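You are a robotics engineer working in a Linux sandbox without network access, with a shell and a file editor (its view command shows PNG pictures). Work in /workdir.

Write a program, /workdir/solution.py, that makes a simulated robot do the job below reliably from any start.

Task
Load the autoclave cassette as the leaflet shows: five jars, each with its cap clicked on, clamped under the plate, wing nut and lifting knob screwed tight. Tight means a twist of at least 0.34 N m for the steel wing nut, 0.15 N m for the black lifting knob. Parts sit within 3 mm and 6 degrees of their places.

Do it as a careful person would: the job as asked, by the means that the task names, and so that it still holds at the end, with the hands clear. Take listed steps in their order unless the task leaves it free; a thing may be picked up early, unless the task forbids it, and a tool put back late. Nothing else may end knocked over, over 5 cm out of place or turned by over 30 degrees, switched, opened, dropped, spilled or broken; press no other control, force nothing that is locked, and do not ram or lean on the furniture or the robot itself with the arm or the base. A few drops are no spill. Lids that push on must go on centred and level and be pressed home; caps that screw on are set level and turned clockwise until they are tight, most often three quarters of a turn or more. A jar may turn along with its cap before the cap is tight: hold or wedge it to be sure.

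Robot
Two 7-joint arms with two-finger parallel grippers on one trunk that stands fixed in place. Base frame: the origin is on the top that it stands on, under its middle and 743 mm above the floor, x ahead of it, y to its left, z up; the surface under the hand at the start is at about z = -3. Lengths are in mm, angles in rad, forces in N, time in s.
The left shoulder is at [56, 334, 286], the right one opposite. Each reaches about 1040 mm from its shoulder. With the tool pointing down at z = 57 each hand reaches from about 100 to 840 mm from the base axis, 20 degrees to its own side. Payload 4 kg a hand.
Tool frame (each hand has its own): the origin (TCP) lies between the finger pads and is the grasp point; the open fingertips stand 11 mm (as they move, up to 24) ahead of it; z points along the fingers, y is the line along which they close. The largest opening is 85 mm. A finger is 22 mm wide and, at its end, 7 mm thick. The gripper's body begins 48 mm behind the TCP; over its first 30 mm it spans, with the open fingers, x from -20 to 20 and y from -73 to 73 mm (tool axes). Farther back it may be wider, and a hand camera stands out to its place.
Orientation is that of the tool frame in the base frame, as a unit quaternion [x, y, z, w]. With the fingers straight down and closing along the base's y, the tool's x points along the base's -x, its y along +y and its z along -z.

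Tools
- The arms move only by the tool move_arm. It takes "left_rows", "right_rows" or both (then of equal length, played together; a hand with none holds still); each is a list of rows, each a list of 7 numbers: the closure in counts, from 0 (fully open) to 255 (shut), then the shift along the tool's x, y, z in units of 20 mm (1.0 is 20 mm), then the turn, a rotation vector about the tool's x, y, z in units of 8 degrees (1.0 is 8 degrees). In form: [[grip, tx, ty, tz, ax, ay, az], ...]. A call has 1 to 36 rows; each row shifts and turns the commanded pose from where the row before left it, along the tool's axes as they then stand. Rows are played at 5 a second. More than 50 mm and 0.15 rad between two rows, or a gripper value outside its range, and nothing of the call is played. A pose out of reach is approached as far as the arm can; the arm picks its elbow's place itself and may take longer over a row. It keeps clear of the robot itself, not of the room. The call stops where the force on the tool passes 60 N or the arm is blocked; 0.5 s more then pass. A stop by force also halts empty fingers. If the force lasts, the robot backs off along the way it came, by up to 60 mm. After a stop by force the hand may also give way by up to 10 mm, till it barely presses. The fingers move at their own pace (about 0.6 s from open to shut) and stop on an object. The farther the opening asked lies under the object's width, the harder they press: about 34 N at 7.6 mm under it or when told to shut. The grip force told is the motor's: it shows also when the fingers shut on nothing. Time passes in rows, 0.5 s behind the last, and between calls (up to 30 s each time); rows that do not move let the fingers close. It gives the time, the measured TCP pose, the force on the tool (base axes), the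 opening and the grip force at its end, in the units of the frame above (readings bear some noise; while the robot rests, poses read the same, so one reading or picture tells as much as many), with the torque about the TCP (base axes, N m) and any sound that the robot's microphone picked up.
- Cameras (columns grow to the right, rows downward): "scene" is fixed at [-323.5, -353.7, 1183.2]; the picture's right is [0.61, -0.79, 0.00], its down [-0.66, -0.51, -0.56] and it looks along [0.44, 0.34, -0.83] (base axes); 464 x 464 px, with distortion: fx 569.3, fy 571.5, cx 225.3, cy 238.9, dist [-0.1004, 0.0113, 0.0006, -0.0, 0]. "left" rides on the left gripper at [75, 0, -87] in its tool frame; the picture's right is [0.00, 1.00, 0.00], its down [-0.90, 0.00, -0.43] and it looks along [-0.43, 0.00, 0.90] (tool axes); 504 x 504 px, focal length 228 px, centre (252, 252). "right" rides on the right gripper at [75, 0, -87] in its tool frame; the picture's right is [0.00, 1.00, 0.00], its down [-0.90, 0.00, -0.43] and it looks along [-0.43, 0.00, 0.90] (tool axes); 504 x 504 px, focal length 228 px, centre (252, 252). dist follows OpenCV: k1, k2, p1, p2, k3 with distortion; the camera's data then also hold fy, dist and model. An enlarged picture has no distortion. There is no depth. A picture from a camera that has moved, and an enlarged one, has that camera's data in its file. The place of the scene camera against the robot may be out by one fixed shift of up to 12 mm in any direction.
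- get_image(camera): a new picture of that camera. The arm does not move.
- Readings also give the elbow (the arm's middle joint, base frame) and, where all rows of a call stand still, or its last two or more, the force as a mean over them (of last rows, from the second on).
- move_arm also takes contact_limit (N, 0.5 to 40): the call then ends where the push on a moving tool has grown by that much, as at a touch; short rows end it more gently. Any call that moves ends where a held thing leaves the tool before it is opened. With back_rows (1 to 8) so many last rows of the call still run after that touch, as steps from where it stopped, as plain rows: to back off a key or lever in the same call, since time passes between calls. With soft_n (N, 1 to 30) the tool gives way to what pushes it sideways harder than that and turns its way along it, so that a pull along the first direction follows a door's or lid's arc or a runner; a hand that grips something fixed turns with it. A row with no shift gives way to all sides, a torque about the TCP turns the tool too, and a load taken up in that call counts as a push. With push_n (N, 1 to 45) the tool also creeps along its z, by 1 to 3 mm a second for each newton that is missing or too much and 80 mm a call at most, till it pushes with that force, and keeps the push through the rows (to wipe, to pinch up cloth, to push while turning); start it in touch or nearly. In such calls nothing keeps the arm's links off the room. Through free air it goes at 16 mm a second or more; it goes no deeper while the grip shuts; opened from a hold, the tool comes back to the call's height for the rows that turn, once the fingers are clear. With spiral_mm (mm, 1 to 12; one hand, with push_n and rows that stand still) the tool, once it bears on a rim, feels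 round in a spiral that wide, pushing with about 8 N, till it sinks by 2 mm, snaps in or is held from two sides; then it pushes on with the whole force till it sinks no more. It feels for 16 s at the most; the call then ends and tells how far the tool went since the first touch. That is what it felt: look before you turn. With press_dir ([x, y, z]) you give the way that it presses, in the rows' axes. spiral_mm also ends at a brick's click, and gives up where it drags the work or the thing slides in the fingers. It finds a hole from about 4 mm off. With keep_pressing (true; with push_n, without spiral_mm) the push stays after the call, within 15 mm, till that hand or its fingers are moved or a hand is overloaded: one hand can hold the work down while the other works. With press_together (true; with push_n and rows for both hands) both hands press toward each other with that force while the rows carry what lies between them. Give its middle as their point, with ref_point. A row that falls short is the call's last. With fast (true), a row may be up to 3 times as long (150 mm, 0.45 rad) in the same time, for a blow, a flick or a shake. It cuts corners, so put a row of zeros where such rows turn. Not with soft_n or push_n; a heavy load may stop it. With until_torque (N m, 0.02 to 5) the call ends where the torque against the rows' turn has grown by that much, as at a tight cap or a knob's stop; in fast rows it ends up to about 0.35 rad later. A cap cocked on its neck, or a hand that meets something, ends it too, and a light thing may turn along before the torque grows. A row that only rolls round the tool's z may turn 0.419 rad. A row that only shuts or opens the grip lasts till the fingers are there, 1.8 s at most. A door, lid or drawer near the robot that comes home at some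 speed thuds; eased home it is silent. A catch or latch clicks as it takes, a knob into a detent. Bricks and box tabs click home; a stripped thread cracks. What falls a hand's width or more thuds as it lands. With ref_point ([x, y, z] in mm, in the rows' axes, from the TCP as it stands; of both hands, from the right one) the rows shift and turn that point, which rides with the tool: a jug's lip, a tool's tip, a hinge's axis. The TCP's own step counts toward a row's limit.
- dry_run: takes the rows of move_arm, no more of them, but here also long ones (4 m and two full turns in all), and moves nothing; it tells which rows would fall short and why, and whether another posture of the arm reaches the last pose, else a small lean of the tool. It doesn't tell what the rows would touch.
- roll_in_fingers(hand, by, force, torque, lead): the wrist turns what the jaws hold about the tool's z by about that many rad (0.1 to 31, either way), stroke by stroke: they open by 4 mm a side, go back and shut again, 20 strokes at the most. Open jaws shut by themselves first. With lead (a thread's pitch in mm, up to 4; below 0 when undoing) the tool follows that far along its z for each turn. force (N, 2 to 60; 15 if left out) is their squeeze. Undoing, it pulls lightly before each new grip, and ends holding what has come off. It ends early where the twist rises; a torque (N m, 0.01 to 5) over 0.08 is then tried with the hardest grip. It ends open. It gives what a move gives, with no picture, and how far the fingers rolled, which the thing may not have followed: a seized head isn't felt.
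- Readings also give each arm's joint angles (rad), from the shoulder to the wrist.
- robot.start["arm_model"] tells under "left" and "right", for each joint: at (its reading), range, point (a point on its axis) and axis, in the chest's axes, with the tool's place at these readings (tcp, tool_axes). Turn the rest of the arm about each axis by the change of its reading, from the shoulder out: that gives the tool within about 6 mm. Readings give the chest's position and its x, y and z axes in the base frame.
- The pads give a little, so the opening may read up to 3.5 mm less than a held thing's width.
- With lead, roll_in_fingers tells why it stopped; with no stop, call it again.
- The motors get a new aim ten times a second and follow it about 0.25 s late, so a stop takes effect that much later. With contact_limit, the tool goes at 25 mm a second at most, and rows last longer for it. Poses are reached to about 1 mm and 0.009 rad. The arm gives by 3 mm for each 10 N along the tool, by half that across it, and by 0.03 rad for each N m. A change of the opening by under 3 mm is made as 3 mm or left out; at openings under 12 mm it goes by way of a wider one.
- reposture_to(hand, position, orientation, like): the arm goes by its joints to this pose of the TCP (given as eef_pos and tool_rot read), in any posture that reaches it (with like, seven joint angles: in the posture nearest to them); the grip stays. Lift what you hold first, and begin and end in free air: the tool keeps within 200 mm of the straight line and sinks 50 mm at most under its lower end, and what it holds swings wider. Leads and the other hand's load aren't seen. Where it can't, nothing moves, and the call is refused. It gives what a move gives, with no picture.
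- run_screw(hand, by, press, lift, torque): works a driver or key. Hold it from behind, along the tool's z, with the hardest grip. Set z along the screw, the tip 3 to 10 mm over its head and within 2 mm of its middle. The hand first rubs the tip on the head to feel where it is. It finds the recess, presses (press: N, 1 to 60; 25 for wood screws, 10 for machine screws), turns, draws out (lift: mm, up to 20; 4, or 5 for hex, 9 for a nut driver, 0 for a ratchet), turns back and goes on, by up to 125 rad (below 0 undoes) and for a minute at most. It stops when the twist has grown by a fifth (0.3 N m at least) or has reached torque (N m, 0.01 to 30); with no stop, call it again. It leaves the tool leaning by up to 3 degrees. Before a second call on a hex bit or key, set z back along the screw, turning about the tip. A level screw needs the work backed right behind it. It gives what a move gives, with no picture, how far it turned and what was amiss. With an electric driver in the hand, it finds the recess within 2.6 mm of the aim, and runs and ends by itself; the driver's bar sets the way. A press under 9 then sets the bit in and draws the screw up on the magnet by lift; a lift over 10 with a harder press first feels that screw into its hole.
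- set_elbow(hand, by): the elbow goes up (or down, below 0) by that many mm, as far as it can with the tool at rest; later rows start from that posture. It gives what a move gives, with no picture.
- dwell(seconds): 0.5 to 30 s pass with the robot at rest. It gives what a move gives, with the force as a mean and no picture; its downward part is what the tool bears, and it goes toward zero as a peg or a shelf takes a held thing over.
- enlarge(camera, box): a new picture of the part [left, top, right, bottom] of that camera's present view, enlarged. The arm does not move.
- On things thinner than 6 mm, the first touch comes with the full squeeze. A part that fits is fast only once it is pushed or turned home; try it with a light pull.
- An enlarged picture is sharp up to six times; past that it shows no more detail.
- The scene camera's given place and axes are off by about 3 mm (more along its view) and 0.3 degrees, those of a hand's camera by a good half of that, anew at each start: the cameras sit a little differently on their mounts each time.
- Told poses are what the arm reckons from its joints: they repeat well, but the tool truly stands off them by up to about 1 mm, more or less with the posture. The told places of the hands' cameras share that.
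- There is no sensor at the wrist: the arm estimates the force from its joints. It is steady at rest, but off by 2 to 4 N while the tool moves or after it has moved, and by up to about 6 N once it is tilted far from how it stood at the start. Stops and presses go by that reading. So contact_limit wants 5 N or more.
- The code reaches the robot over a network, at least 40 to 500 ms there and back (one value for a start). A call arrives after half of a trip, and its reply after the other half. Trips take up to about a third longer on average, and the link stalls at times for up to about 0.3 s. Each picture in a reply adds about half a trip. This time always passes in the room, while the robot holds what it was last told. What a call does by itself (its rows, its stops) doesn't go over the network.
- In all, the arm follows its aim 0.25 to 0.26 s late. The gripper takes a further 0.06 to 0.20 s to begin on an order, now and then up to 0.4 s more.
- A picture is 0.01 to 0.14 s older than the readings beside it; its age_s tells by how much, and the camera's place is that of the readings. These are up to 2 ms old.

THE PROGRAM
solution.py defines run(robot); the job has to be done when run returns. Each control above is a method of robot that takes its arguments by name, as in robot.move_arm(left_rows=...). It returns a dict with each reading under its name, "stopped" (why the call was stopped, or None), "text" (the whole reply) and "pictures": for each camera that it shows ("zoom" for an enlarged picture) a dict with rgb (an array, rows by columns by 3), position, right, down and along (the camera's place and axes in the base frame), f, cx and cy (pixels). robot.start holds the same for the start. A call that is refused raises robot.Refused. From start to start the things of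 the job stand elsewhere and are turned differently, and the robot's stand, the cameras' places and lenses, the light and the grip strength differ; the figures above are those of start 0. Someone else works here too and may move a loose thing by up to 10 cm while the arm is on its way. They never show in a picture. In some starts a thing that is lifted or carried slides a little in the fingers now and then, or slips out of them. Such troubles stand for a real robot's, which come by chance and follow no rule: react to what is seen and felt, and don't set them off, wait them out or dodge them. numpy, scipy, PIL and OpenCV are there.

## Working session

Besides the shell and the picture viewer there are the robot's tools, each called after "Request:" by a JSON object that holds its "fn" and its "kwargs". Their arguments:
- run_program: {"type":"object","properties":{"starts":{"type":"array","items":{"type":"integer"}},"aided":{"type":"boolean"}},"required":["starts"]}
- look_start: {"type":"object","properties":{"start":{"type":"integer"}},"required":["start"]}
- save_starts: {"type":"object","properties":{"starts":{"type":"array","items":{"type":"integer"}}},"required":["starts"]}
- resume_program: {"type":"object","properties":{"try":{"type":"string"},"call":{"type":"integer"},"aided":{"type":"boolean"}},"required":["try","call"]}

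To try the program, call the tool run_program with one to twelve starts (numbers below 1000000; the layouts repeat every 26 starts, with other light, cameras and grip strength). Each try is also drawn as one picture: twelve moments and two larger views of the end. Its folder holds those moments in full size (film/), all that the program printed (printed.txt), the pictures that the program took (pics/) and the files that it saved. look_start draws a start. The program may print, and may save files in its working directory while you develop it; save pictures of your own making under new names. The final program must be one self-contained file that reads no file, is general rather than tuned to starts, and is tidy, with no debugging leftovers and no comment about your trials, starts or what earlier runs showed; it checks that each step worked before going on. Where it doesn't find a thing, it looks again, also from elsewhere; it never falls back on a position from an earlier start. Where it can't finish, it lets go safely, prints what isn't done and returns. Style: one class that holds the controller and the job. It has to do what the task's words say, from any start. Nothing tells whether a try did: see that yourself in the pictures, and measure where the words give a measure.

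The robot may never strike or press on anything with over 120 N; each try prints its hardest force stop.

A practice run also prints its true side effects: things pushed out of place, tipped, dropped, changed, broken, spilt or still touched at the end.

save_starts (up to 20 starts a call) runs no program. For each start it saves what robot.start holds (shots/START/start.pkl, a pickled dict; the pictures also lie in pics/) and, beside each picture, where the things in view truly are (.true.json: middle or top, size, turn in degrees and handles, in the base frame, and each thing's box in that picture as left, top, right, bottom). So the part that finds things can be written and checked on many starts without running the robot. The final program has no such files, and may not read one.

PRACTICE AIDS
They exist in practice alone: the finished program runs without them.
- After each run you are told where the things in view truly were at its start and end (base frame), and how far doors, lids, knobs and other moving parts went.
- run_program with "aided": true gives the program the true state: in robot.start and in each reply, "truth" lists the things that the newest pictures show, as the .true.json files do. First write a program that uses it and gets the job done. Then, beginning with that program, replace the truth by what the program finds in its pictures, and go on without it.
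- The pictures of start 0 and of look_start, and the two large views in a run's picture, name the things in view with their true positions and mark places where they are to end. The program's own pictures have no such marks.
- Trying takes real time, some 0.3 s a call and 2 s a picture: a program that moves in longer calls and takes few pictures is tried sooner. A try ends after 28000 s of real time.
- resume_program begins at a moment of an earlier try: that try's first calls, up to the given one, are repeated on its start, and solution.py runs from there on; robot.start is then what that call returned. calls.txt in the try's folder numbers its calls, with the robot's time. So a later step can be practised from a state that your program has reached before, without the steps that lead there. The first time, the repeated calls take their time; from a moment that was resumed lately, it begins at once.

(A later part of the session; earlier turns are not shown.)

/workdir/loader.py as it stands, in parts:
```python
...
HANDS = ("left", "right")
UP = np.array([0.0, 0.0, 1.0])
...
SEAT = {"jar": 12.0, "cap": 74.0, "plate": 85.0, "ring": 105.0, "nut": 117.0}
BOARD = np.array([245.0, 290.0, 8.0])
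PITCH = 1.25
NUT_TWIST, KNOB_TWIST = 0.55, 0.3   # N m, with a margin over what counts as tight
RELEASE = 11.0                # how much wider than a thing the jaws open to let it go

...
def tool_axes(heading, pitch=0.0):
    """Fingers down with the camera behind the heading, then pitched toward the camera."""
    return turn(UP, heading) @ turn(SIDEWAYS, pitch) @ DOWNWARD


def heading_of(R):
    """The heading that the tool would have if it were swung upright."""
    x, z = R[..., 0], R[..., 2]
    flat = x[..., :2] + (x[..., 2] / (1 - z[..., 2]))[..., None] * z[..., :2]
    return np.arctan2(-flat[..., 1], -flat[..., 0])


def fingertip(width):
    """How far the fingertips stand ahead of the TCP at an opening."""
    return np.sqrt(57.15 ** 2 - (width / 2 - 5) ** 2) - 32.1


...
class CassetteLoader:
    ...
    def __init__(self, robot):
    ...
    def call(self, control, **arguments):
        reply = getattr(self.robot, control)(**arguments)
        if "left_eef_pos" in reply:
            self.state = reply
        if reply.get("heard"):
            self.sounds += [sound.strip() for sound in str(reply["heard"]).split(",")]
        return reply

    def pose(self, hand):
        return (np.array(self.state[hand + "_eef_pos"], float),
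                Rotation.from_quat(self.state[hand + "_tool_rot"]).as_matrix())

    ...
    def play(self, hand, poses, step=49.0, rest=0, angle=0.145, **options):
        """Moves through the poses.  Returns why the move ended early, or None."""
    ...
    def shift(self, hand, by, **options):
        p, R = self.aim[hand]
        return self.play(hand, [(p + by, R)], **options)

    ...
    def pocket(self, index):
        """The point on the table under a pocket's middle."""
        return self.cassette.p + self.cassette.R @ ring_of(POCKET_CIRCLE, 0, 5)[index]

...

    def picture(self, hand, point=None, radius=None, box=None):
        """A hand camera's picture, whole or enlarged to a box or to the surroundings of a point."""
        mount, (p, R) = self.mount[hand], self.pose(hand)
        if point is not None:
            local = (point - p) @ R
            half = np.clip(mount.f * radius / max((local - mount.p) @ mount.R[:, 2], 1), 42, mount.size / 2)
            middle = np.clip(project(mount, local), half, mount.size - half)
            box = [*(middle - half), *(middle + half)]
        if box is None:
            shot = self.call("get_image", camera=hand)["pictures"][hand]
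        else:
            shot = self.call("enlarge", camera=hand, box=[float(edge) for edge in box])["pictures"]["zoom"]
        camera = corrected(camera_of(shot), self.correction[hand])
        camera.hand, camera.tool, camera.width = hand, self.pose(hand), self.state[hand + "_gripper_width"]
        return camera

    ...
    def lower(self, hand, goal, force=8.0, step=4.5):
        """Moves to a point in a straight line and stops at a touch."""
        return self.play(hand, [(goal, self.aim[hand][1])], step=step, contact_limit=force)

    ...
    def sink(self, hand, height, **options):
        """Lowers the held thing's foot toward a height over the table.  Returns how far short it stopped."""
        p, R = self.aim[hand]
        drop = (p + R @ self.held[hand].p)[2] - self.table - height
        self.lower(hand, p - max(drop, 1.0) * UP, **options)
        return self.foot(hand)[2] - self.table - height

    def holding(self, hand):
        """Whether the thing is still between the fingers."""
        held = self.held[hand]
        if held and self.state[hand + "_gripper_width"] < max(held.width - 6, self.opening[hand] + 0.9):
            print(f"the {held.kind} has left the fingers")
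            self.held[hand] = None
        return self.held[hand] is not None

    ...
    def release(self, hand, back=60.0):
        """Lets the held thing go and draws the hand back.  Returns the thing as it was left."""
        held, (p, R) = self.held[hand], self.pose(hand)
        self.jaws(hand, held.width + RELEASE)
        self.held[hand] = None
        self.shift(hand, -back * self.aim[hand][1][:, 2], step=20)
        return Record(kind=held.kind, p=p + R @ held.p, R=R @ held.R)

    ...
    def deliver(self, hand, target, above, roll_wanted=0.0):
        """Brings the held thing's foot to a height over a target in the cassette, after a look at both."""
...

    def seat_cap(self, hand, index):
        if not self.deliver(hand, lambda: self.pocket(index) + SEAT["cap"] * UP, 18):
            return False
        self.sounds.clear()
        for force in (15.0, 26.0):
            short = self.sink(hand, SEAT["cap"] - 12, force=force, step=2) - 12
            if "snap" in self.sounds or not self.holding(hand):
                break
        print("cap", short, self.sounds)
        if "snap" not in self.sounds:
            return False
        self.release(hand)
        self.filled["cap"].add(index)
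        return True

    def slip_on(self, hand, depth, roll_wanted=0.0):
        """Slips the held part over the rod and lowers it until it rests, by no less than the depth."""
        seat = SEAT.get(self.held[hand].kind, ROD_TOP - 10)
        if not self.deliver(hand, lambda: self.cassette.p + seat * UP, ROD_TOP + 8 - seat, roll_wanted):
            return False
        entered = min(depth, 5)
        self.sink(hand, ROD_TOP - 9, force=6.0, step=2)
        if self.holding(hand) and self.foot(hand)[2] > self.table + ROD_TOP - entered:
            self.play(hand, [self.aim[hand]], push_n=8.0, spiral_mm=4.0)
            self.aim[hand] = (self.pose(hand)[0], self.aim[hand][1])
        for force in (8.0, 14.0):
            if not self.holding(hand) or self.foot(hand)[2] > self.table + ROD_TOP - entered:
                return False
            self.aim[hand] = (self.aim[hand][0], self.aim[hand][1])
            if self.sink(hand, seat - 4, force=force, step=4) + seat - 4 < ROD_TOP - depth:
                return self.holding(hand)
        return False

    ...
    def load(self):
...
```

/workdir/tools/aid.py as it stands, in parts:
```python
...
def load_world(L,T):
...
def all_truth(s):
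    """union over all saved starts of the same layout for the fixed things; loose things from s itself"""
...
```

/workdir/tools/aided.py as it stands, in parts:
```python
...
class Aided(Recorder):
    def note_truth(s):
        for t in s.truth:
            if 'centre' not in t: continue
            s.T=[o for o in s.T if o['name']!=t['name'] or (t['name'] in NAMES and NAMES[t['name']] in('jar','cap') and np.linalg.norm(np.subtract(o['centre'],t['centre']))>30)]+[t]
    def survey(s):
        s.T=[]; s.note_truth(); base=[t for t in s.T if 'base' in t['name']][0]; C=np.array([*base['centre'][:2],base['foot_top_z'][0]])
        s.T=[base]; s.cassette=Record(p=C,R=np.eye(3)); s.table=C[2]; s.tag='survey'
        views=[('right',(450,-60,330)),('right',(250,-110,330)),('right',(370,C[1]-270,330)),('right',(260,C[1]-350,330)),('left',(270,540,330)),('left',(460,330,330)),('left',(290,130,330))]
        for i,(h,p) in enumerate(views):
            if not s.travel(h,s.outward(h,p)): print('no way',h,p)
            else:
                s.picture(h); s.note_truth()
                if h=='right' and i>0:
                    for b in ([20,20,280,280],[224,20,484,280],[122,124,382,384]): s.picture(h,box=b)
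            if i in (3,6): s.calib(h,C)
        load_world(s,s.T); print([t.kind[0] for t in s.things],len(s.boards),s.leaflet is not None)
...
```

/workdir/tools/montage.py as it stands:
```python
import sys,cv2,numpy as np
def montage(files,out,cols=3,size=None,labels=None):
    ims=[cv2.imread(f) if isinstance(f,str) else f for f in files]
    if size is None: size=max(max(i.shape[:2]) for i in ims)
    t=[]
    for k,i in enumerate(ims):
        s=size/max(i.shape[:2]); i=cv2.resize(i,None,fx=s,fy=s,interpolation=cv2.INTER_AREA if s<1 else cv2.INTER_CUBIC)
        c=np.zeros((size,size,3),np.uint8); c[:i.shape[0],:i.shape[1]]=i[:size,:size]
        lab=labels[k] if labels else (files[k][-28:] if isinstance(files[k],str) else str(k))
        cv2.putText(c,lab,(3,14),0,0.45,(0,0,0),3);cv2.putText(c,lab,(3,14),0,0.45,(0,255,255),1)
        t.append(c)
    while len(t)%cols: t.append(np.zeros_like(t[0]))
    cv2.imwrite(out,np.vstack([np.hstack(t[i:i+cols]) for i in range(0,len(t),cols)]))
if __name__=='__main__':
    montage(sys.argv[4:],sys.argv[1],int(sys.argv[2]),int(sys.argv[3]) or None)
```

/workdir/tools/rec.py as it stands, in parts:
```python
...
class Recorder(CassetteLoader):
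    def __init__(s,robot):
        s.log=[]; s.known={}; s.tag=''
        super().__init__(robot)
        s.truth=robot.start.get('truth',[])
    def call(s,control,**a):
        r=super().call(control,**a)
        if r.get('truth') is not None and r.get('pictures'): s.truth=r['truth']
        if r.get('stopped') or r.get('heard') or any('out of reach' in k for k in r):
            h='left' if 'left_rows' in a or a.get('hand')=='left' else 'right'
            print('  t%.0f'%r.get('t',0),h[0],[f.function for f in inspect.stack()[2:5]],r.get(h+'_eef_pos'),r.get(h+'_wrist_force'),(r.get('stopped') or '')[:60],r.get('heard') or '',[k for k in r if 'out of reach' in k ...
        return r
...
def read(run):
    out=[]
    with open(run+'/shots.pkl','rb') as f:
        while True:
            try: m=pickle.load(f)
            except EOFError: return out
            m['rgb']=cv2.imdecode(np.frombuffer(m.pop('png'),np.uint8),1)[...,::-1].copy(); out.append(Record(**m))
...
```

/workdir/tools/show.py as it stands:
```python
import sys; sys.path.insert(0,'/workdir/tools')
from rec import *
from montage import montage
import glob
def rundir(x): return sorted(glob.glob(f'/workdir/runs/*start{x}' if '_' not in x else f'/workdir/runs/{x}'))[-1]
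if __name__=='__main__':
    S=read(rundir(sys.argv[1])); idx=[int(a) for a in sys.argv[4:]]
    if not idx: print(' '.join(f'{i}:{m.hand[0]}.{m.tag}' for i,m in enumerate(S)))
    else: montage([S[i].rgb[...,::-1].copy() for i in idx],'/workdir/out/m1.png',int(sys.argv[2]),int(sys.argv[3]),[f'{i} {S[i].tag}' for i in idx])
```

Request:
{"fn": "run_program", "kwargs": {"starts": [28], "aided": true}}

```text
start 28: the program ran to its end; ended at 592 s after 419 calls; force stops 0; side effects: none; picture: runs/019_start28/film.png
truly, at the start (base frame, mm): steel cassette base middle [354.0, 22.0, 67.0], turned -89.0 degrees; squash paste jar middle [395.0, 469.0, 31.0], turned 92.0 degrees; squash paste jar middle [308.0, 205.0, 39.0], turned -164.0 degrees; squash paste jar middle [499.0, 23.0, 31.0], turned -19.0 degrees; squash paste jar middle [252.0, 380.0, 39.0], turned -10.0 degrees; squash paste jar middle [318.0, 504.0, 31.0], turned 108.0 degrees; clamping plate middle [405.0, -212.0, 14.0], turned -88.0 degrees; red buffer ring middle [216.0, -274.0, 10.0], turned -106.0 degrees; gold press-on cap middle [87.0, 153.0, 2.0], turned 42.0 degrees; gold press-on cap middle [165.0, 4.0, 2.0], turned 131.0 degrees; gold press-on cap middle [192.0, 263.0, 10.0], turned 99.0 degrees; gold press-on cap middle [391.0, 281.0, 10.0], turned -55.0 degrees; gold press-on cap middle [203.0, 499.0, 2.0], turned 79.0 degrees; steel wing nut middle [150.0, -151.0, 7.0], turned 60.0 degrees; black lifting knob middle [116.0, -72.0, 10.0], turned -72.0 degrees; cassette leaflet middle [621.0, 362.0, 129.0], turned -88.0 degrees
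truly, at the end (base frame, mm): steel cassette base middle [354.0, 22.0, 67.0], turned -89.0 degrees; squash paste jar middle [403.0, -14.0, 43.0], turned 86.0 degrees; squash paste jar middle [294.0, 20.0, 43.0], turned 154.0 degrees; squash paste jar middle [336.0, -35.0, 43.0], turned -80.0 degrees; squash paste jar middle [334.0, 79.0, 43.0], turned -82.0 degrees; squash paste jar middle [401.0, 57.0, 43.0], turned -67.0 degrees; clamping plate middle [405.0, -212.0, 14.0], turned -88.0 degrees; red buffer ring middle [216.0, -274.0, 10.0], turned -106.0 degrees; gold press-on cap middle [87.0, 153.0, 2.0], turned 42.0 degrees; gold press-on cap middle [324.0, 203.0, 10.0], turned 144.0 degrees; gold press-on cap middle [192.0, 263.0, 10.0], turned 99.0 degrees; gold press-on cap middle [294.0, 20.0, 76.0], turned 5.0 degrees; gold press-on cap middle [203.0, 499.0, 2.0], turned 79.0 degrees; steel wing nut middle [150.0, -151.0, 7.0], turned 60.0 degrees; black lifting knob middle [116.0, -72.0, 10.0], turned -72.0 degrees; paste jar board middle [333.0, 315.0, 0.0], turned -88.0 degrees
truly, parts that move: radio volume knob turns from 0 (shut) to 270 (open) degrees: 0 at the start, 0 to 0 on the way, 0 at the end
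```

```bash
cd /workdir; cat runs/019*/log.txt; cut -c1-190 runs/019*/stops.txt | head -60
```

```text
touch right 141.87
touch left 141.17
['j', 'j', 'j', 'j', 'j', 'p', 'r', 'c', 'c', 'c', 'c', 'c', 'n', 'k'] 1 False
t97 pick jar [308. 205.   4.] left ('D', 50.8, 94.2)
t109 released jar [294.9  20.4  12.5] true-mine [-0.9  0.6 -0.5] 0
t123 pick jar [499.  23.  -4.] left ('D', 50.8, 94.1)
t135 released jar [336.1 -35.2  12.8] true-mine [-0.1 -0.8 -0.8] 0
t152 pick jar [395. 469.  -4.] left ('D', 50.8, 92.1)
t165 released jar [402.8 -13.   12.7] true-mine [ 0.2  0.  -0.7] 0
t181 pick jar [318. 504.  -4.] left ('D', 50.8, 94.1)
t195 released jar [401.5  56.9  12.9] true-mine [-0.5  0.1 -0.9] 0
t212 pick jar [252. 380.   4.] left ('D', 49.9, 92.6)
t224 released jar [333.9  78.5  11.7] true-mine [0.1 0.5 0.3] 0
t239 pick cap [391. 281.   4.] left ('D', 52.4, 92.9)
cap 1.8583921316262888 []
t263 released cap [324.7 202.5   7.9] true-mine [-0.7 -0.5  0.4] 0
t277 pick cap [324. 202.   4.] left ('D', 51.3, 91.7)
cap 1.1499694769176187 []
t300 released cap [324.5 202.3   8.2] true-mine [-0.5 -0.3  0.1] 0
t314 pick cap [324. 202.   4.] left ('D', 51.7, 91.9)
cap 1.5496102428232916 []
t337 released cap [324.4 202.1   8.6] true-mine [-0.4 -0.1 -0.4] 0
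t351 pick cap [324. 202.   4.] left ('D', 52.4, 93.4)
cap 1.6475930194002189 []
t374 released cap [324.8 201.8   8.4] true-mine [ 0.2  0.2 -0.2] 0
t387 pick cap [325. 202.   4.] left ('D', 51.7, 93.0)
cap 1.0508663514159764 ['snap']
t402 released cap [294.8  19.8  75.1] true-mine [-0.8  0.2 -0.8] 0
t416 pick cap [165.   4.  -4.] left ('D', 51.7, 92.7)
cap 1.1477337451369323 []
t441 released cap [324.1 201.4   8. ] true-mine [-0.1 -0.4  0.2] 0
t454 pick cap [324. 201.   4.] left ('D', 51.3, 92.4)
cap 1.1520061162566009 []
t479 released cap [324.1 201.9   8.2] true-mine [0.9 0.1 0.1] 0
t492 pick cap [325. 202.   4.] left ('D', 50.4, 92.6)
cap 1.3488603814624156 []
t517 released cap [323.1 201.6   8.1] true-mine [-0.1 -0.6  0.2] 0
t530 pick cap [323. 201.   4.] left ('D', 51.3, 92.2)
cap 0.9496202862570442 []
t554 released cap [323.6 201.8   8.3] true-mine [-0.6  0.2 -0.1] 0
t568 pick cap [323. 202.   4.] left ('D', 51.7, 92.3)
cap 1.1502735257243586 []
t592 released cap [324.3 202.4   7.7] true-mine [-0.3  0.6  0.5] 0
Traceback (most recent call last):
  File "/workdir/tools/aided.py", line 68, in run
    try: L.load()
         ~~~~~~^^
  File "/workdir/loader.py", line 782, in load
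    self.fit(kind, seat, index)
    ~~~~~~~~^^^^^^^^^^^^^^^^^^^
  File "/workdir/loader.py", line 775, in fit
    raise RuntimeError(f"the {kind} could not be fitted")
RuntimeError: the cap could not be fitted
end 591.6
  t45 r ['lower', 'calib', 'survey'] [354.4, 21.9, 162.7] [2.4, 1.7, 0.2] stopped in row 15 (right hand): the force on the tool change  
  t81 l ['lower', 'calib', 'survey'] [355.1, 21.4, 162.0] [-0.4, -1.3, 1.3] stopped in row 17 (left hand): the force on the tool changed  
  t106 l ['lower', 'sink', 'seat_jar'] [295.2, 20.3, 75.1] [-1.9, -0.2, -0.8] stopped in row 8 (left hand): the force on the tool changed   
  t133 l ['lower', 'sink', 'seat_jar'] [336.4, -35.6, 75.8] [-0.3, -1.3, -1.5] stopped in row 8 (left hand): the force on the tool changed   
  t162 l ['lower', 'sink', 'seat_jar'] [404.1, -13.1, 75.5] [-0.2, -1.7, -3.4] stopped in row 8 (left hand): the force on the tool changed   
  t193 l ['lower', 'sink', 'seat_jar'] [401.5, 57.3, 75.5] [-0.9, -1.4, -2.0] stopped in row 8 (left hand): the force on the tool changed   
  t222 l ['lower', 'sink', 'seat_jar'] [334.8, 76.0, 73.1] [0.1, -1.2, 0.2] stopped in row 8 (left hand): the force on the tool changed   
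  t249 l ['lower', 'sink', 'seat_cap'] [292.9, 21.3, 94.6] [-2.1, -1.7, 1.9] stopped in row 14 (left hand): the force on the tool changed  
  t252 l ['lower', 'sink', 'seat_cap'] [293.4, 20.2, 94.6] [-1.9, -2.1, 1.2] stopped in row 7 (left hand): the force on the tool changed   
  t261 l ['lower', 'set_down', 'fit'] [323.3, 202.2, 27.6] [0.5, 0.3, 0.4] stopped in row 11 (left hand): the force on the tool changed  
  t286 l ['lower', 'sink', 'seat_cap'] [293.8, 20.4, 94.8] [-0.3, 0.0, 1.1] stopped in row 14 (left hand): the force on the tool changed  
  t289 l ['lower', 'sink', 'seat_cap'] [293.6, 20.2, 94.8] [-0.5, -0.4, 0.8] stopped in row 7 (left hand): the force on the tool changed   
  t298 l ['lower', 'set_down', 'fit'] [323.7, 202.1, 28.0] [0.5, -2.6, -0.6] stopped in row 11 (left hand): the force on the tool changed  
  t323 l ['lower', 'sink', 'seat_cap'] [294.7, 20.1, 94.5] [-1.3, -3.1, 1.4] stopped in row 14 (left hand): the force on the tool changed  
  t326 l ['lower', 'sink', 'seat_cap'] [294.5, 20.4, 94.5] [-0.6, -3.9, 2.4] stopped in row 7 (left hand): the force on the tool changed   
  t335 l ['lower', 'set_down', 'fit'] [324.3, 202.2, 27.6] [-1.3, -1.4, -0.2] stopped in row 11 (left hand): the force on the tool changed  
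  t360 l ['lower', 'sink', 'seat_cap'] [294.8, 20.4, 94.3] [0.0, -2.1, 2.8] stopped in row 14 (left hand): the force on the tool changed  
  t363 l ['lower', 'sink', 'seat_cap'] [294.7, 20.1, 94.3] [0.0, -2.2, 3.9] stopped in row 7 (left hand): the force on the tool changed   
  t372 l ['lower', 'set_down', 'fit'] [325.3, 201.9, 27.3] [-0.5, -0.7, 0.6] stopped in row 11 (left hand): the force on the tool changed  
  t397 l ['lower', 'sink', 'seat_cap'] [295.5, 20.3, 94.8] [0.3, -2.5, 1.0] stopped in row 14 (left hand): the force on the tool changed  
  t399 l ['lower', 'sink', 'seat_cap'] [295.5, 19.8, 94.1] [-0.3, -2.6, -1.1] stopped in row 7 (left hand): the force on the tool changed  snap 
  t426 l ['lower', 'sink', 'seat_cap'] [336.6, -35.9, 94.8] [-0.9, -0.7, 0.4] stopped in row 14 (left hand): the force on the tool changed  
  t428 l ['lower', 'sink', 'seat_cap'] [336.7, -36.3, 94.7] [-0.6, -1.2, 1.1] stopped in row 7 (left hand): the force on the tool changed   
  t438 l ['lower', 'set_down', 'fit'] [323.8, 201.8, 28.0] [-0.5, -2.6, -0.3] stopped in row 12 (left hand): the force on the tool changed  
  t464 l ['lower', 'sink', 'seat_cap'] [337.1, -36.4, 94.4] [-0.1, -1.2, 2.1] stopped in row 14 (left hand): the force on the tool changed  
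  t467 l ['lower', 'sink', 'seat_cap'] [336.9, -36.6, 94.4] [0.1, -1.9, 2.3] stopped in row 7 (left hand): the force on the tool changed   
  t476 l ['lower', 'set_down', 'fit'] [324.4, 201.7, 27.5] [-1.8, -1.0, 0.4] stopped in row 12 (left hand): the force on the tool changed  
  t502 l ['lower', 'sink', 'seat_cap'] [335.9, -36.0, 95.0] [0.7, -1.8, 1.5] stopped in row 14 (left hand): the force on the tool changed  
  t505 l ['lower', 'sink', 'seat_cap'] [336.2, -36.6, 94.9] [-0.2, -1.8, 2.4] stopped in row 7 (left hand): the force on the tool changed   
  t514 l ['lower', 'set_down', 'fit'] [323.3, 201.4, 27.8] [-1.5, -1.8, 0.8] stopped in row 11 (left hand): the force on the tool changed  
  t540 l ['lower', 'sink', 'seat_cap'] [336.1, -35.9, 94.8] [-1.1, -2.1, 0.2] stopped in row 14 (left hand): the force on the tool changed  
  t542 l ['lower', 'sink', 'seat_cap'] [336.5, -36.9, 94.7] [-0.9, -2.5, 2.5] stopped in row 7 (left hand): the force on the tool changed   
  t552 l ['lower', 'set_down', 'fit'] [323.2, 202.3, 27.6] [-1.1, -0.5, 0.2] stopped in row 12 (left hand): the force on the tool changed  
  t577 l ['lower', 'sink', 'seat_cap'] [336.8, -35.7, 95.0] [-0.2, -1.7, 1.0] stopped in row 14 (left hand): the force on the tool changed  
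  t580 l ['lower', 'sink', 'seat_cap'] [336.9, -36.5, 94.8] [-0.1, -0.7, 1.7] stopped in row 7 (left hand): the force on the tool changed   
  t589 l ['lower', 'set_down', 'fit'] [324.1, 202.7, 27.8] [-1.4, -1.1, 0.6] stopped in row 11 (left hand): the force on the tool changed  
```

```bash
cd /workdir && python3 - <<'E'
s=open('loader.py').read()
a=s.index('    def seat_cap('); b=s.index('    def slip_on(')
s=s[:a]+'''    def press(self, hand, force):
        """Pushes straight down with a force, from a touch."""
        R = self.aim[hand][1]
        self.play(hand, [self.aim[hand]], rest=5, push_n=force, press_dir=(-UP @ R).tolist())
        self.aim[hand] = (self.pose(hand)[0] - GIVE * self.state[hand + "_wrist_force"][2] * UP, R)
        print("press", force, self.pose(hand)[0], self.state[hand + "_wrist_force"], self.sounds)
        self.play(hand, [(self.pose(hand)[0], R)])

    def seat_cap(self, hand, index):
        if not self.deliver(hand, lambda: self.pocket(index) + SEAT["cap"] * UP, 18):
            return False
        self.sounds.clear()
        if self.sink(hand, SEAT["cap"] - 8, force=14.0, step=2) > 12 or not self.holding(hand):
            return False
        for force in (25.0, 32.0, 38.0):
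            if "snap" not in self.sounds:
                self.press(hand, force)
        self.release(hand, 30)
        self.filled["cap"].add(index)
        if "snap" not in self.sounds:
            self.opening[hand] = 0
            top = self.pocket(index) + (SEAT["plate"] + fingertip(0)) * UP
            self.play(hand, [(top + 12 * UP, tool_axes(heading_of(self.aim[hand][1])))], rest=4)
            self.lower(hand, top - 4 * UP, step=2)
            self.press(hand, 45.0)
            self.shift(hand, 30 * UP)
        return True

'''+s[b:]
s=s.replace('''PITCH = 1.25
''','''PITCH = 1.25
GIVE = 0.3                    # of the arm along the tool, in mm for each N
''')
open('loader.py','w').write(s)
s=open('tools/rec.py').read()
s=s.replace('''        r=super().call(control,**a)
''','''        s.ncall+=1; r=super().call(control,**a)
''').replace("s.log=[];","s.ncall=0;").replace('''    def picture(s''','''    def save(s,what):
        os.makedirs('states',exist_ok=True); pickle.dump({k:v for k,v in vars(s).items() if k not in('robot','state')},open(f'states/{s.ncall:04d}_{what}.pkl','wb'))
    def fit(s,kind,*a):
        s.save(kind); return super().fit(kind,*a)
    def resume(s):
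        """/workdir/resume.txt names a state file; it is used when the robot's clock is not at zero"""
        if s.robot.start.get('t',1)<0.01: return False
        vars(s).update(pickle.load(open(open('/workdir/resume.txt').read().strip(),'rb'))); s.survey=lambda:None; return True
    def picture(s''')
s=s.replace('''        super().__init__(robot)
''','''        if robot.start.get('t',1)>0.01:
            real=robot; robot=Record(start=pickle.load(open('/workdir/shots/0/start.pkl','rb'))); super().__init__(robot)
            s.robot=real; s.state=real.dwell(seconds=0.5); s.aim={h:s.pose(h) for h in HANDS}
        else: super().__init__(robot)
''').replace("s.survey=lambda:None; return True","s.ncall+=1; type(s).survey=lambda s:None; return True")
open('tools/rec.py','w').write(s)
s=open('tools/aided.py').read()
s=s.replace("    try: L.load()","    L.resume()\n    try: L.load()")
open('tools/aided.py','w').write(s)
E
awk '$2>222 && $2<228' runs/019*/calls.txt
python3 - <<'E'
import sys; sys.path.insert(0,'/workdir/tools')
from aided import *
S=read('/workdir/runs/019_start28'); L=Aided(Record(start=pickle.load(open('/workdir/shots/28/start.pkl','rb')))); L.T=[]
for m in S:
    if m.tag=='survey' and m.box is None: L.truth=m.truth; L.note_truth()
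load_world(L,L.T); L.things=[t for t in L.things if t.kind!='jar']; print({t['name'] for t in L.T})
pickle.dump(dict(T=L.T,things=L.things,boards=L.boards,leaflet=L.leaflet,cassette=L.cassette,table=L.table,filled={'jar':set(range(5)),'cap':set()},parked={'left':False,'right':True},opening={'left':62,'right':85},ncall=0),open('/workdir/out/st.pkl','wb'))
E
echo /workdir/out/st.pkl > resume.txt
```

```text
162 223.0 s move_arm
163 224.4 s move_arm
164 224.6 s enlarge
165 225.2 s dry_run
166 227.9 s move_arm
{'gold press-on cap', 'cassette parts board', 'clamping plate', 'black lifting knob', 'squash paste jar', 'pink balsam', 'red buffer ring', 'steel wing nut', 'steel cassette base', 'radio volume knob'}
```

```bash
cd /workdir && python3 - <<'E'
s=open('tools/aided.py').read()
s=s.replace('''                if h=='right' and i>0:
                    for b in ([20,20,280,280],[224,20,484,280],[122,124,382,384]): s.picture(h,box=b)''','''                if i not in (0,4,6):
                    for b in ([20,20,280,280],[224,20,484,280],[122,124,382,384]): s.picture(h,box=b); s.note_truth()''')
open('tools/aided.py','w').write(s)
import sys; sys.path.insert(0,'/workdir/tools')
from aided import *
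S=read('/workdir/runs/019_start28'); L=Aided(Record(start=pickle.load(open('/workdir/shots/28/start.pkl','rb')))); L.T=[]; L.truth=all_truth(28); L.note_truth()
for m in S:
    if m.tag=='survey' or m.tag=='pick jar': L.truth=m.truth; L.note_truth()
load_world(L,L.T); L.things=[t for t in L.things if t.kind!='jar']; print({t['name'] for t in L.T})
pickle.dump(dict(T=L.T,things=L.things,boards=L.boards,leaflet=L.leaflet,cassette=L.cassette,table=L.table,filled={'jar':set(range(5)),'cap':set()},parked={'left':False,'right':True},opening={'left':62,'right':85},ncall=164),open('/workdir/out/st.pkl','wb'))
E
```

```text
{'cassette parts board', 'steel cassette base', 'cassette leaflet', 'gold press-on cap', 'radio volume knob', 'squash paste jar', 'steel wing nut', 'pink balsam', 'red buffer ring', 'paste jar board', 'clamping plate', 'black lifting knob'}
```

Request:
{"fn": "resume_program", "kwargs": {"try": "019_start28", "call": 164, "aided": true}}

```text
start 28: the program ran to its end; ended at 1056 s after 578 calls; force stops 10, the hardest at 100 N; side effects: none; picture: runs/020_start28/film.png
truly, at the start (base frame, mm): steel cassette base middle [354.0, 22.0, 67.0], turned -89.0 degrees; squash paste jar middle [395.0, 469.0, 31.0], turned 92.0 degrees; squash paste jar middle [308.0, 205.0, 39.0], turned -164.0 degrees; squash paste jar middle [499.0, 23.0, 31.0], turned -19.0 degrees; squash paste jar middle [252.0, 380.0, 39.0], turned -10.0 degrees; squash paste jar middle [318.0, 504.0, 31.0], turned 108.0 degrees; clamping plate middle [405.0, -212.0, 14.0], turned -88.0 degrees; red buffer ring middle [216.0, -274.0, 10.0], turned -106.0 degrees; gold press-on cap middle [87.0, 153.0, 2.0], turned 42.0 degrees; gold press-on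 cap middle [165.0, 4.0, 2.0], turned 131.0 degrees; gold press-on cap middle [192.0, 263.0, 10.0], turned 99.0 degrees; gold press-on cap middle [391.0, 281.0, 10.0], turned -55.0 degrees; gold press-on cap middle [203.0, 499.0, 2.0], turned 79.0 degrees; steel wing nut middle [150.0, -151.0, 7.0], turned 60.0 degrees; black lifting knob middle [116.0, -72.0, 10.0], turned -72.0 degrees; cassette leaflet middle [621.0, 362.0, 129.0], turned -88.0 degrees
truly, at the end (base frame, mm): steel cassette base middle [327.0, -99.0, 67.0], turned -99.0 degrees; squash paste jar middle [370.0, -141.0, 43.0], turned 77.0 degrees; squash paste jar middle [268.0, -91.0, 43.0], turned 145.0 degrees; squash paste jar middle [300.0, -154.0, 43.0], turned -89.0 degrees; squash paste jar middle [380.0, -71.0, 43.0], turned -75.0 degrees; clamping plate middle [328.0, -99.0, 91.0], turned -85.0 degrees; red buffer ring middle [328.0, -99.0, 107.0], turned -87.0 degrees; gold press-on cap middle [300.0, -154.0, 76.0], turned 80.0 degrees; gold press-on cap middle [370.0, -141.0, 76.0], turned 96.0 degrees; gold press-on cap middle [268.0, -91.0, 76.0], turned -40.0 degrees; steel wing nut middle [327.0, -99.0, 124.0], turned 124.0 degrees; black lifting knob middle [368.0, -272.0, 21.0], turned -84.0 degrees; cassette parts board middle [374.0, -308.0, 0.0], turned -92.0 degrees; yellow t-shirt middle [649.0, -299.0, 32.0], its own corners (two of the hem, then the upper outer ends) [[570.0, -304.0, 2.0], [642.0, -295.0, 2.0], [699.0, -397.0, 1.0], [594.0, -222.0, 1.0]], the middle of its top edge [733.0, -321.0, 5.0], 21% lying open; small washing basket middle [646.0, -308.0, 39.0], turned -90.0 degrees
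```

```bash
cd /workdir; cat runs/020*/log.txt | cut -c1-900; cut -c1-170 runs/020*/stops.txt | grep -v seat_cap | head -40; ls runs/020*/states
```

```text
t240 pick cap [391. 281.   4.] left ('D', 52.4, 92.8)
press 25.0 [294.5  20.1  94.9] [-3.9, 1.9, 24.8] []
press 32.0 [294.4  20.2  93.9] [-4.0, 4.1, 31.4] ['snap']
t258 released cap [294.3  20.5  74.3] true-mine [-0.3  0.5 -0. ] 0
t272 pick cap [165.   4.  -4.] left ('D', 51.7, 92.2)
press 25.0 [336.5 -37.6  94.1] [-1.7, 3.3, 24.4] []
press 32.0 [336.7 -37.2  93.2] [-2.4, 6.1, 33.2] ['snap']
t291 released cap [336.4 -37.1  74.6] true-mine [-0.4  0.1 -0.3] 0
t314 pick cap [192. 263.   4.] right ('D', 51.9, 92.9)
press 25.0 [404.  -10.8  94.9] [-1.5, -2.6, 24.3] []
press 32.0 [404.2 -11.3  93.9] [-3.0, -5.1, 32.7] ['snap']
t333 released cap [403.8 -11.6  74.5] true-mine [-0.8 -0.4 -0.3] 0
t348 pick cap [ 87. 153.  -4.] right ('D', 51.7, 92.2)
press 25.0 [403.2  59.2  94.3] [-2.1, -4.9, 25.3] []
press 32.0 [403.1  58.7  93.2] [-4.2, -9.0, 32.9] ['snap']
t366 released cap [402.4  58.1  74.2] true-mine [-0.4  0.9  0. ] 0
t385 pick cap [203. 499.  -4.] left ('D', 52.4, 92.7)
press 25.0 [334.   78.2  96. ] [-2.9, 0.6, 23.9] []
press 32.0 [334.2  78.   94.8] [-3.6, 2.1, 32.2] ['snap']
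t404 released cap [334.3  77.8  74.2] true-mine [ 0.7 -0.8  0. ] 0
t418 pick plate [ 405. -212.    4.] left ('D', 32.3, 94.7)
t434 released plate [354.7  22.   86.1] true-mine [ 0.3 -0.  -0.1] 0
t447 pick ring [ 216. -274.    4.] left ('D', 23.1, 5.6)
t461 released ring [354.7  21.7 105.4] true-mine [0.3 0.3 0.6] 0
t476 pick nut [ 150. -151.   -4.] left ('D', 18.0, 94.5)
nut 0 60 [0.3  0.06] 0.0 18.0
nut 0 60 [0.21 0.04] -0.03 18.0
nut 0 60 [ 0.13 -0.  ] -0.06 18.0
nut 1 60 [ 0.   -0.08] -0.13 18.0
nut 1 60 [ 0.04 -0.2 ] -0.14 18.0
nut 1 60 [ 0.15 -0.07] -0.01 18.0
nut 2 60 [-0.11 -0.01] -0.12 18.0
nut 2 60 [-0.03  0.08] -0.01 18.0
nut 2 60 [-0.06 -0.07] -0.08 18.0
nut 3 60 [0.04 0.06] 0.03 18.0
nut 3 60 [0.08 0.04] 0.04 18.0
nut 3 60 [ 0.09 -0.  ] 0.02 18.0
nut 4 60 [0.05 0.06] 0.03 18.0
nut 4 60 [-0.04 -0.01] -0.05 18.0
nut 4 60 [0.15 0.14] 0.12 18.0
nut 5 54 [ 0.   -0.12] -0.08 18.0
nut 5 54 [0.08 0.09] 0.06 18.0
nut 5 60 [ 0.07 -0.05] -0.02 18.0
nut 5 13 [ 0.05 -0.07] -0.03 18.0
nut 6 60 [ 0.   -0.15] -0.1 18.0
nut 6 60 [ 0.   -0.11] -0.08 18.0
nut 6 60 [-0.02 -0.07] -0.07 18.0
nut 7 60 [0.06 0.06] 0.04 18.0
nut 7 60 [0.08 0.04] 0.04 18.0
nut 7 60 [ 0.14 -0.  ] 0.05 18.0
nut 8 60 [ 0.13 -0.01] 0.04 18.0
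nut 8 60 [0.19 0.04] 0.09 18.0
nut 8 58 [-0.19 -0.16] -0.2 18.0
nut 8 2 [0.06 0.14] 0.08 18.0
nut 9 59 [ 0.04 -0.08] -0.04 18.0
nut 9 59 [ 0.01 -0.  ] -0.02 18.0
nut 9 60 [0.02 0.06] 0.02 18.0
nut 9 1 [ 0.07 -0.  ] 0.01 18.0
nut 10 60 [ 0.13 -0.01] 0.04 18.0
nut 10 60 [ 0.04 -0.01] -0.01 18.0
nut 10 60 [ 0.03 -0.07] -0.04 18.0
nut 11 60 [ 0.   -0.01] -0.03 18.0
nut 11 60 [-0.09 -0.01] -0.07 18.0
nut 11 60 [0.24 0.08] 0.14 18.0
nut 12 52 [0.07 0.38] 0.2 18.0
nut 12 44 [0.91 0.86] 0.86 18.0
nut 12 8 [0.65 0.59] 0.6 17.2
t633 pick knob [100. -77.  10.] left ('R', 34.1, 91.7)
t644 released knob [ 269.9 -131.2    5.3] true-mine [-7.2 11.4 16.7] 90
  MOVED knob [ 270. -131.    1.] [ 263. -120.   18.] pic 1 tcp [286.1 -63.5 137.8] t 648.2
t648 pick knob [ 270. -131.    1.] None None
t692 pick knob [ 263. -120.   18.] right ('R', 25.5, 94.7)
t704 released knob [ 301.5 -190.1    8.6] true-mine [-12.9  10.7  16.4] 180
  MOVED knob [ 301. -190.    5.] [ 289. -179.   21.] pic 1 tcp [ 286.1 -259.3  141. ] t 707.2
t707 pick knob [ 301. -190.    5.] None None
t740 pick knob [ 289. -179.   21.] right ('R', 27.9, 94.2)
t751 released knob [ 423.7 -215.7    5.6] true-mine [-16.7   4.7  16.4] 90
  MOVED knob [ 424. -216.    2.] [ 407. -211.   18.] pic 1 tcp [ 387.3 -156.7  139.4] t 754.9
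t755 pick knob [ 424. -216.    2.] None None
t785 pick knob [ 407. -211.   18.] left ('M', 27.3, 94.9)
t793 released knob [ 269.4 -131.4   22. ] true-mine [ 0.8 -0.4  0. ] 90
t812 pick knob [ 270. -132.   18.] right ('R', 26.8, 94.7)
t824 released knob [ 422.8 -216.5    7.2] true-mine [-0.8 -0.5  0.8] 0
t838 pick knob [ 422. -217.    4.] right ('D', 26.8, 94.7)
t874 released knob [2.002e+02 7.720e+01 2.000e-01] true-mine [ 1.8 -1.2 -0.2] 0
t887 pick knob [202.  76.  -4.] right ('D', 27.5, 94.6)
  cassette moved [-14. -13.   0.]
t941 released knob [ 319.9 -231.5    5.3] true-mine [-1.9 -1.5  2.7] 0
t954 pick knob [ 318. -233.    4.] right ('D', 27.5, 94.6)
  cassette moved [  1. -90.   0.]
t980 released knob [ 377.  -260.     8.1] true-mine [ 0.   0.  -0.1] 0
t993 pick knob [ 377. -260.    4.] right ('D', 27.9, 94.6)
  cassette moved [-5. -7.  0.]
t1018 released knob [ 371.6 -267.     8.1] true-mine [-0.6 -0.  -0.1] 0
t1032 pick knob [ 371. -267.    4.] right ('D', 27.5, 94.8)
  cassette moved [-4. -6.  0.]
t1056 released knob [ 368.8 -272.2    7.9] true-mine [-0.8  0.2  0.1] 0
Traceback (most recent call last):
  File "/workdir/tools/aided.py", line 69, in run
    try: L.load()
         ~~~~~~^^
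  File "/workdir/loader.py", line 800, in load
    self.fit(kind, seat)
    ~~~~~~~~^^^^^^^^^^^^
  File "/workdir/tools/rec.py", line 22, in fit
    s.save(kind); return super().fit(kind,*a)
                         ~~~~~~~~~~~^^^^^^^^^
  File "/workdir/loader.py", line 789, in fit
    raise RuntimeError(f"the {kind} could not be fitted")
RuntimeError: the knob could not be fitted
end 1055.7
  t431 l ['lower', 'sink', 'slip_on'] [354.9, 21.9, 112.0] [-0.8, -1.0, -2.4] stopped in row 13 (left hand): the force on the tool changed  
  t458 l ['lower', 'sink', 'slip_on'] [355.0, 21.5, 128.5] [-3.1, -2.0, 0.4] stopped in row 8 (left hand): the force on the tool changed   
  t488 l ['lower', 'sink', 'slip_on'] [354.0, 21.3, 147.9] [-1.7, -1.8, 0.4] stopped in row 4 (left hand): the force on the tool changed   
  t679 r ['travel', 'approach', 'pick'] [328.0, -272.1, 76.2] [-0.7, -0.6, -1.9] stopped in row 15 (right hand): the arm was blocked (upper a  
  t701 r ['lower', 'set_down', 'fetch'] [294.5, -179.2, 43.1] [0.3, 2.3, 1.6] stopped in row 14 (right hand): the force on the tool change  
  t790 l ['lower', 'set_down', 'fetch'] [283.7, -139.0, 32.7] [-1.0, 0.8, 1.0] stopped in row 14 (left hand): the force on the tool changed  
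  t821 r ['lower', 'set_down', 'fetch'] [409.6, -209.3, 39.3] [2.2, -0.2, 1.3] stopped in row 14 (right hand): the force on the tool change  
  t846 r ['lower', 'sink', 'slip_on'] [354.5, 21.6, 178.1] [1.5, 1.1, 0.5] stopped in row 7 (right hand): the force on the tool changed  
  t871 r ['lower', 'set_down', 'fit'] [201.2, 77.2, 36.3] [2.4, 2.4, 0.5] stopped in row 13 (right hand): the force on the tool change  
  t896 r ['lower', 'sink', 'slip_on'] [340.2, 9.1, 178.5] [1.7, 0.4, 0.7] stopped in row 7 (right hand): the force on the tool changed  
  t918 r ['travel', 'set_down', 'fit'] [263.2, -28.1, 184.1] [3.8, 3.6, -28.5] stopped in row 5 (right hand): the force on the tool passed   
  t919 r ['travel', 'set_down', 'fit'] [311.4, -64.9, 181.3] [-1.0, 4.3, -26.7] stopped in row 4 (right hand): the force on the tool passed   
  t920 r ['travel', 'set_down', 'fit'] [304.5, -70.7, 182.0] [3.4, 0.8, -23.2] stopped in row 3 (right hand): the force on the tool passed   
  t922 r ['travel', 'set_down', 'fit'] [313.2, -77.8, 178.2] [-0.1, 2.9, -20.9] stopped in row 3 (right hand): the force on the tool passed   
  t923 r ['travel', 'set_down', 'fit'] [314.3, -94.0, 180.2] [-4.5, -17.2, -18.6] stopped in row 3 (right hand): the force on the tool passed   
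  t925 r ['travel', 'set_down', 'fit'] [337.7, -86.6, 186.0] [1.6, 0.8, -1.5] stopped in row 3 (right hand): the force on the tool passed   
  t926 r ['travel', 'set_down', 'fit'] [311.6, -130.7, 122.7] [1.2, 1.9, 1.5] stopped in row 4 (right hand): the force on the tool passed   
  t928 r ['travel', 'set_down', 'fit'] [331.5, -149.5, 123.3] [1.6, 0.3, 0.4] stopped in row 4 (right hand): the force on the tool passed   
  t929 r ['travel', 'set_down', 'fit'] [338.5, -156.1, 122.7] [-0.1, 0.6, 1.1] stopped in row 3 (right hand): the force on the tool passed   
  t931 r ['travel', 'set_down', 'fit'] [357.7, -172.0, 114.2] [0.2, -0.4, -2.7] stopped in row 3 (right hand): the force on the tool passed   
  t938 r ['lower', 'set_down', 'fit'] [319.1, -231.8, 41.7] [1.5, 0.6, 0.0] stopped in row 17 (right hand): the force on the tool change  
  t963 r ['lower', 'sink', 'slip_on'] [341.3, -80.4, 178.8] [1.3, 1.2, 0.8] stopped in row 6 (right hand): the force on the tool changed  
  t969 r ['slip_on', 'seat_knob', 'fit'] [341.3, -80.4, 178.7] [2.8, 1.3, 1.3] stopped in row 1 (right hand): it sank and bears again, or i  
  t977 r ['lower', 'set_down', 'fit'] [377.6, -260.3, 44.9] [0.8, 0.5, 0.6] stopped in row 14 (right hand): the force on the tool change  
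  t1002 r ['lower', 'sink', 'slip_on'] [335.1, -88.1, 179.1] [1.6, 1.2, -0.9] stopped in row 6 (right hand): the force on the tool changed  
  t1008 r ['slip_on', 'seat_knob', 'fit'] [335.1, -88.1, 179.1] [1.8, 3.1, -1.2] stopped in row 1 (right hand): it sank and bears again, or i  
  t1016 r ['lower', 'set_down', 'fit'] [370.5, -266.6, 45.3] [0.9, 1.4, 1.1] stopped in row 14 (right hand): the force on the tool change  
  t1038 r ['lower', 'sink', 'slip_on'] [331.5, -93.9, 178.8] [1.0, 0.6, 0.8] stopped in row 7 (right hand): the force on the tool changed  
  t1045 r ['slip_on', 'seat_knob', 'fit'] [331.5, -93.9, 178.8] [0.5, 1.2, 1.0] stopped in row 1 (right hand): it sank and bears again, or i  
  t1053 r ['lower', 'set_down', 'fit'] [368.0, -272.2, 44.8] [1.6, 0.1, 0.6] stopped in row 14 (right hand): the force on the tool change  
0165_cap.pkl
0189_cap.pkl
0213_cap.pkl
0239_cap.pkl
0263_cap.pkl
0289_plate.pkl
0310_ring.pkl
0331_nut.pkl
0429_knob.pkl
```

```bash
cd /workdir
grep blocked runs/020*/stops.txt; grep -n -B2 -A2 " 67[6-9]\.\| 680\." runs/020*/calls.txt | cut -c1-400; ls runs/020*/film | head -20; python3 tools/show.py 020_start28 | tr ' ' '\n' | tail -n +90 | head -90 | tr '\n' ' '
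```

```text
  t679 r ['travel', 'approach', 'pick'] [328.0, -272.1, 76.2] [-0.7, -0.6, -1.9] stopped in row 15 (right hand): the arm was blocked (upper a  
468-468 674.3 s move_arm
469-469 674.5 s dry_run
470:470 679.0 s move_arm
471:471 679.2 s dry_run
472-472 681.4 s move_arm
473-473 681.6 s enlarge
00_0s.png
01_37s.png
02_81s.png
03_120s.png
04_165s.png
05_237s.png
06_370s.png
07_512s.png
08_667s.png
09_782s.png
10_915s.png
11_1056s.png
45:r.search 46:l.search 47:l.search 48:r.pick knob 49:r.pick knob 50:r.held knob 51:r.left knob 52:r.pick knob 53:r.search 54:r.search 55:l.search 56:l.search 57:r.pick knob 58:r.pick knob 59:r.held knob 60:r.left knob 61:r.pick knob 62:r.search 63:r.search 64:l.search 65:l.search 66:l.pick knob 67:l.pick knob 68:l.held knob 69:l.left knob 70:r.pick knob 71:r.pick knob 72:r.held knob 73:r.left knob 74:r.pick knob 75:r.pick knob 76:r.held knob 77:r.cassette knob 78:r.held knob 79:r.left knob 80:r.pick knob 81:r.pick knob 82:r.held knob 83:r.cassette knob 84:r.held knob 85:r.cassette knob 86:r.held knob 87:r.left knob 88:r.pick knob 89:r.pick knob 90:r.held knob 91:r.cassette knob 92:r.held knob 93:r.cassette knob 94:r.held knob 95:r.left 
```

View /workdir/runs/020_start28/film.png

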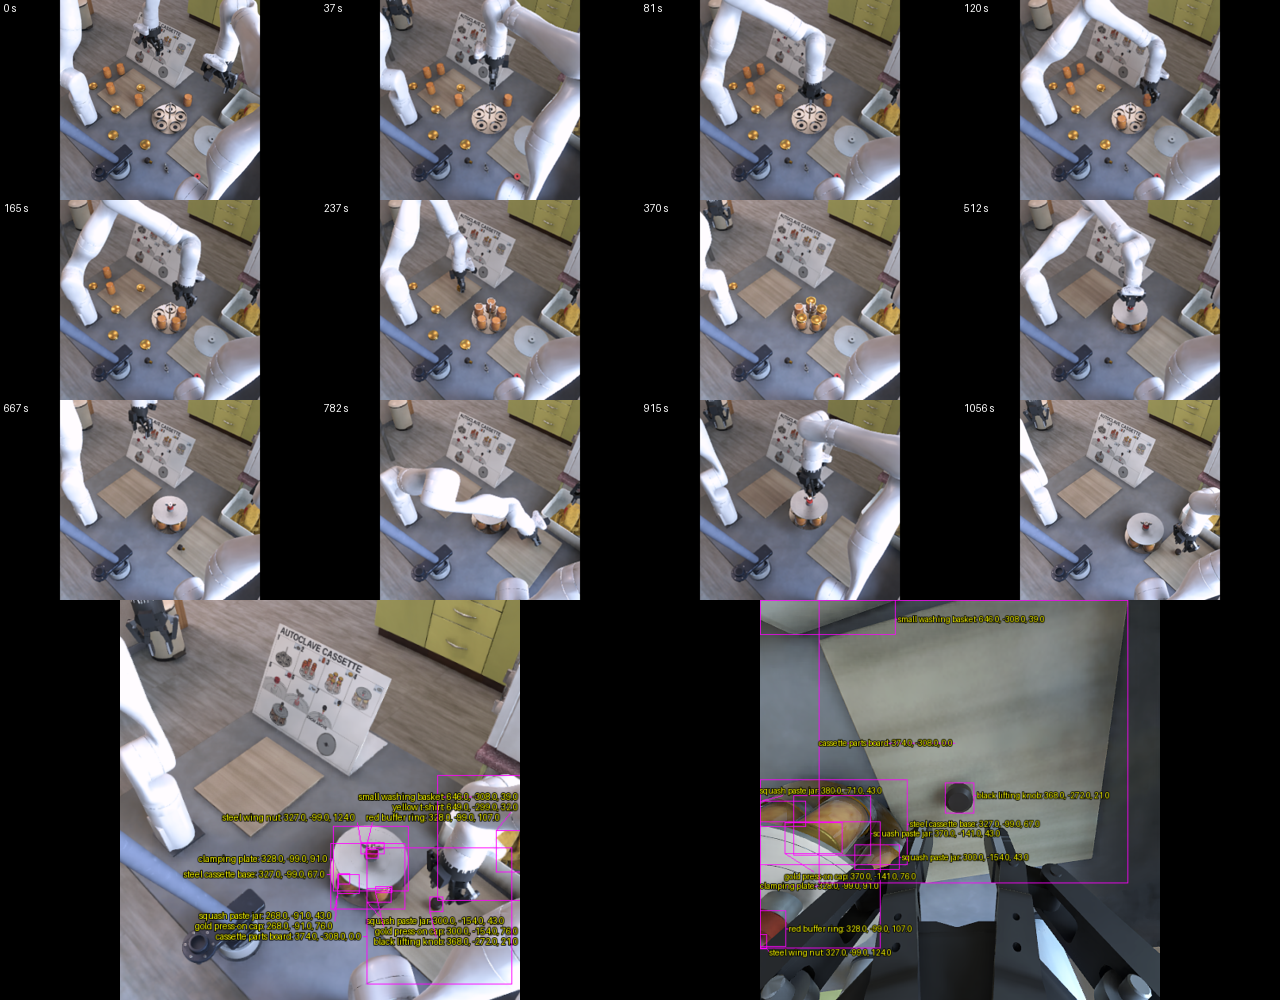

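```bash
cd /workdir; ls runs | tail -5; ls runs/020_start28 | head; python3 - <<'E'
import pickle
s=pickle.load(open('/workdir/shots/28/start.pkl','rb'))
import pprint; m=s['arm_model']['right']
for k,v in m.items(): print(k,v)
print(s['right_elbow'],s['right_eef_pos'])
E
```

```text
017_start27
017_start6
018_start27
019_start28
020_start28
calls.txt
film
film.png
log.txt
pics
printed.txt
shots.pkl
solution.py
states
stops.txt
at [-0.00262, 0.38153, -0.7182, 1.44845, 0.2522, 1.40499, 2.42077]
range [[-3.05433, 3.05433], [-2.19911, 2.19911], [-3.05433, 3.05433], [0.03491, 2.53073], [-3.05433, 3.05433], [-2.04204, 2.04204], [-3.05433, 3.05433]]
point [[60.0, -330.0, -128.3], [60.0, -335.4, 0.0], [138.3, -342.0, 195.3], [212.7, -337.3, 392.1], [363.3, -196.8, 359.3], [441.6, -127.7, 341.8], [441.6, -127.7, 174.3]]
axis [[0.0, 0.0, 1.0], [0.0026, 1.0, 0.0], [-0.3723, 0.001, -0.9281], [-0.6088, 0.7545, 0.245], [-0.7407, -0.6512, 0.165], [-0.6604, 0.7509, -0.0011], [-0.0008, 0.0008, 1.0]]
slides [False, False, False, False, False, False, False]
tcp [441.7, -127.8, 32.3]
tool_axes [[-1.0, -0.0005, -0.0008], [-0.0005, 1.0, -0.0008], [0.0008, -0.0008, -1.0]]
[213.2, -336.8, 677.9] [441.8, -127.6, 318.1]
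```

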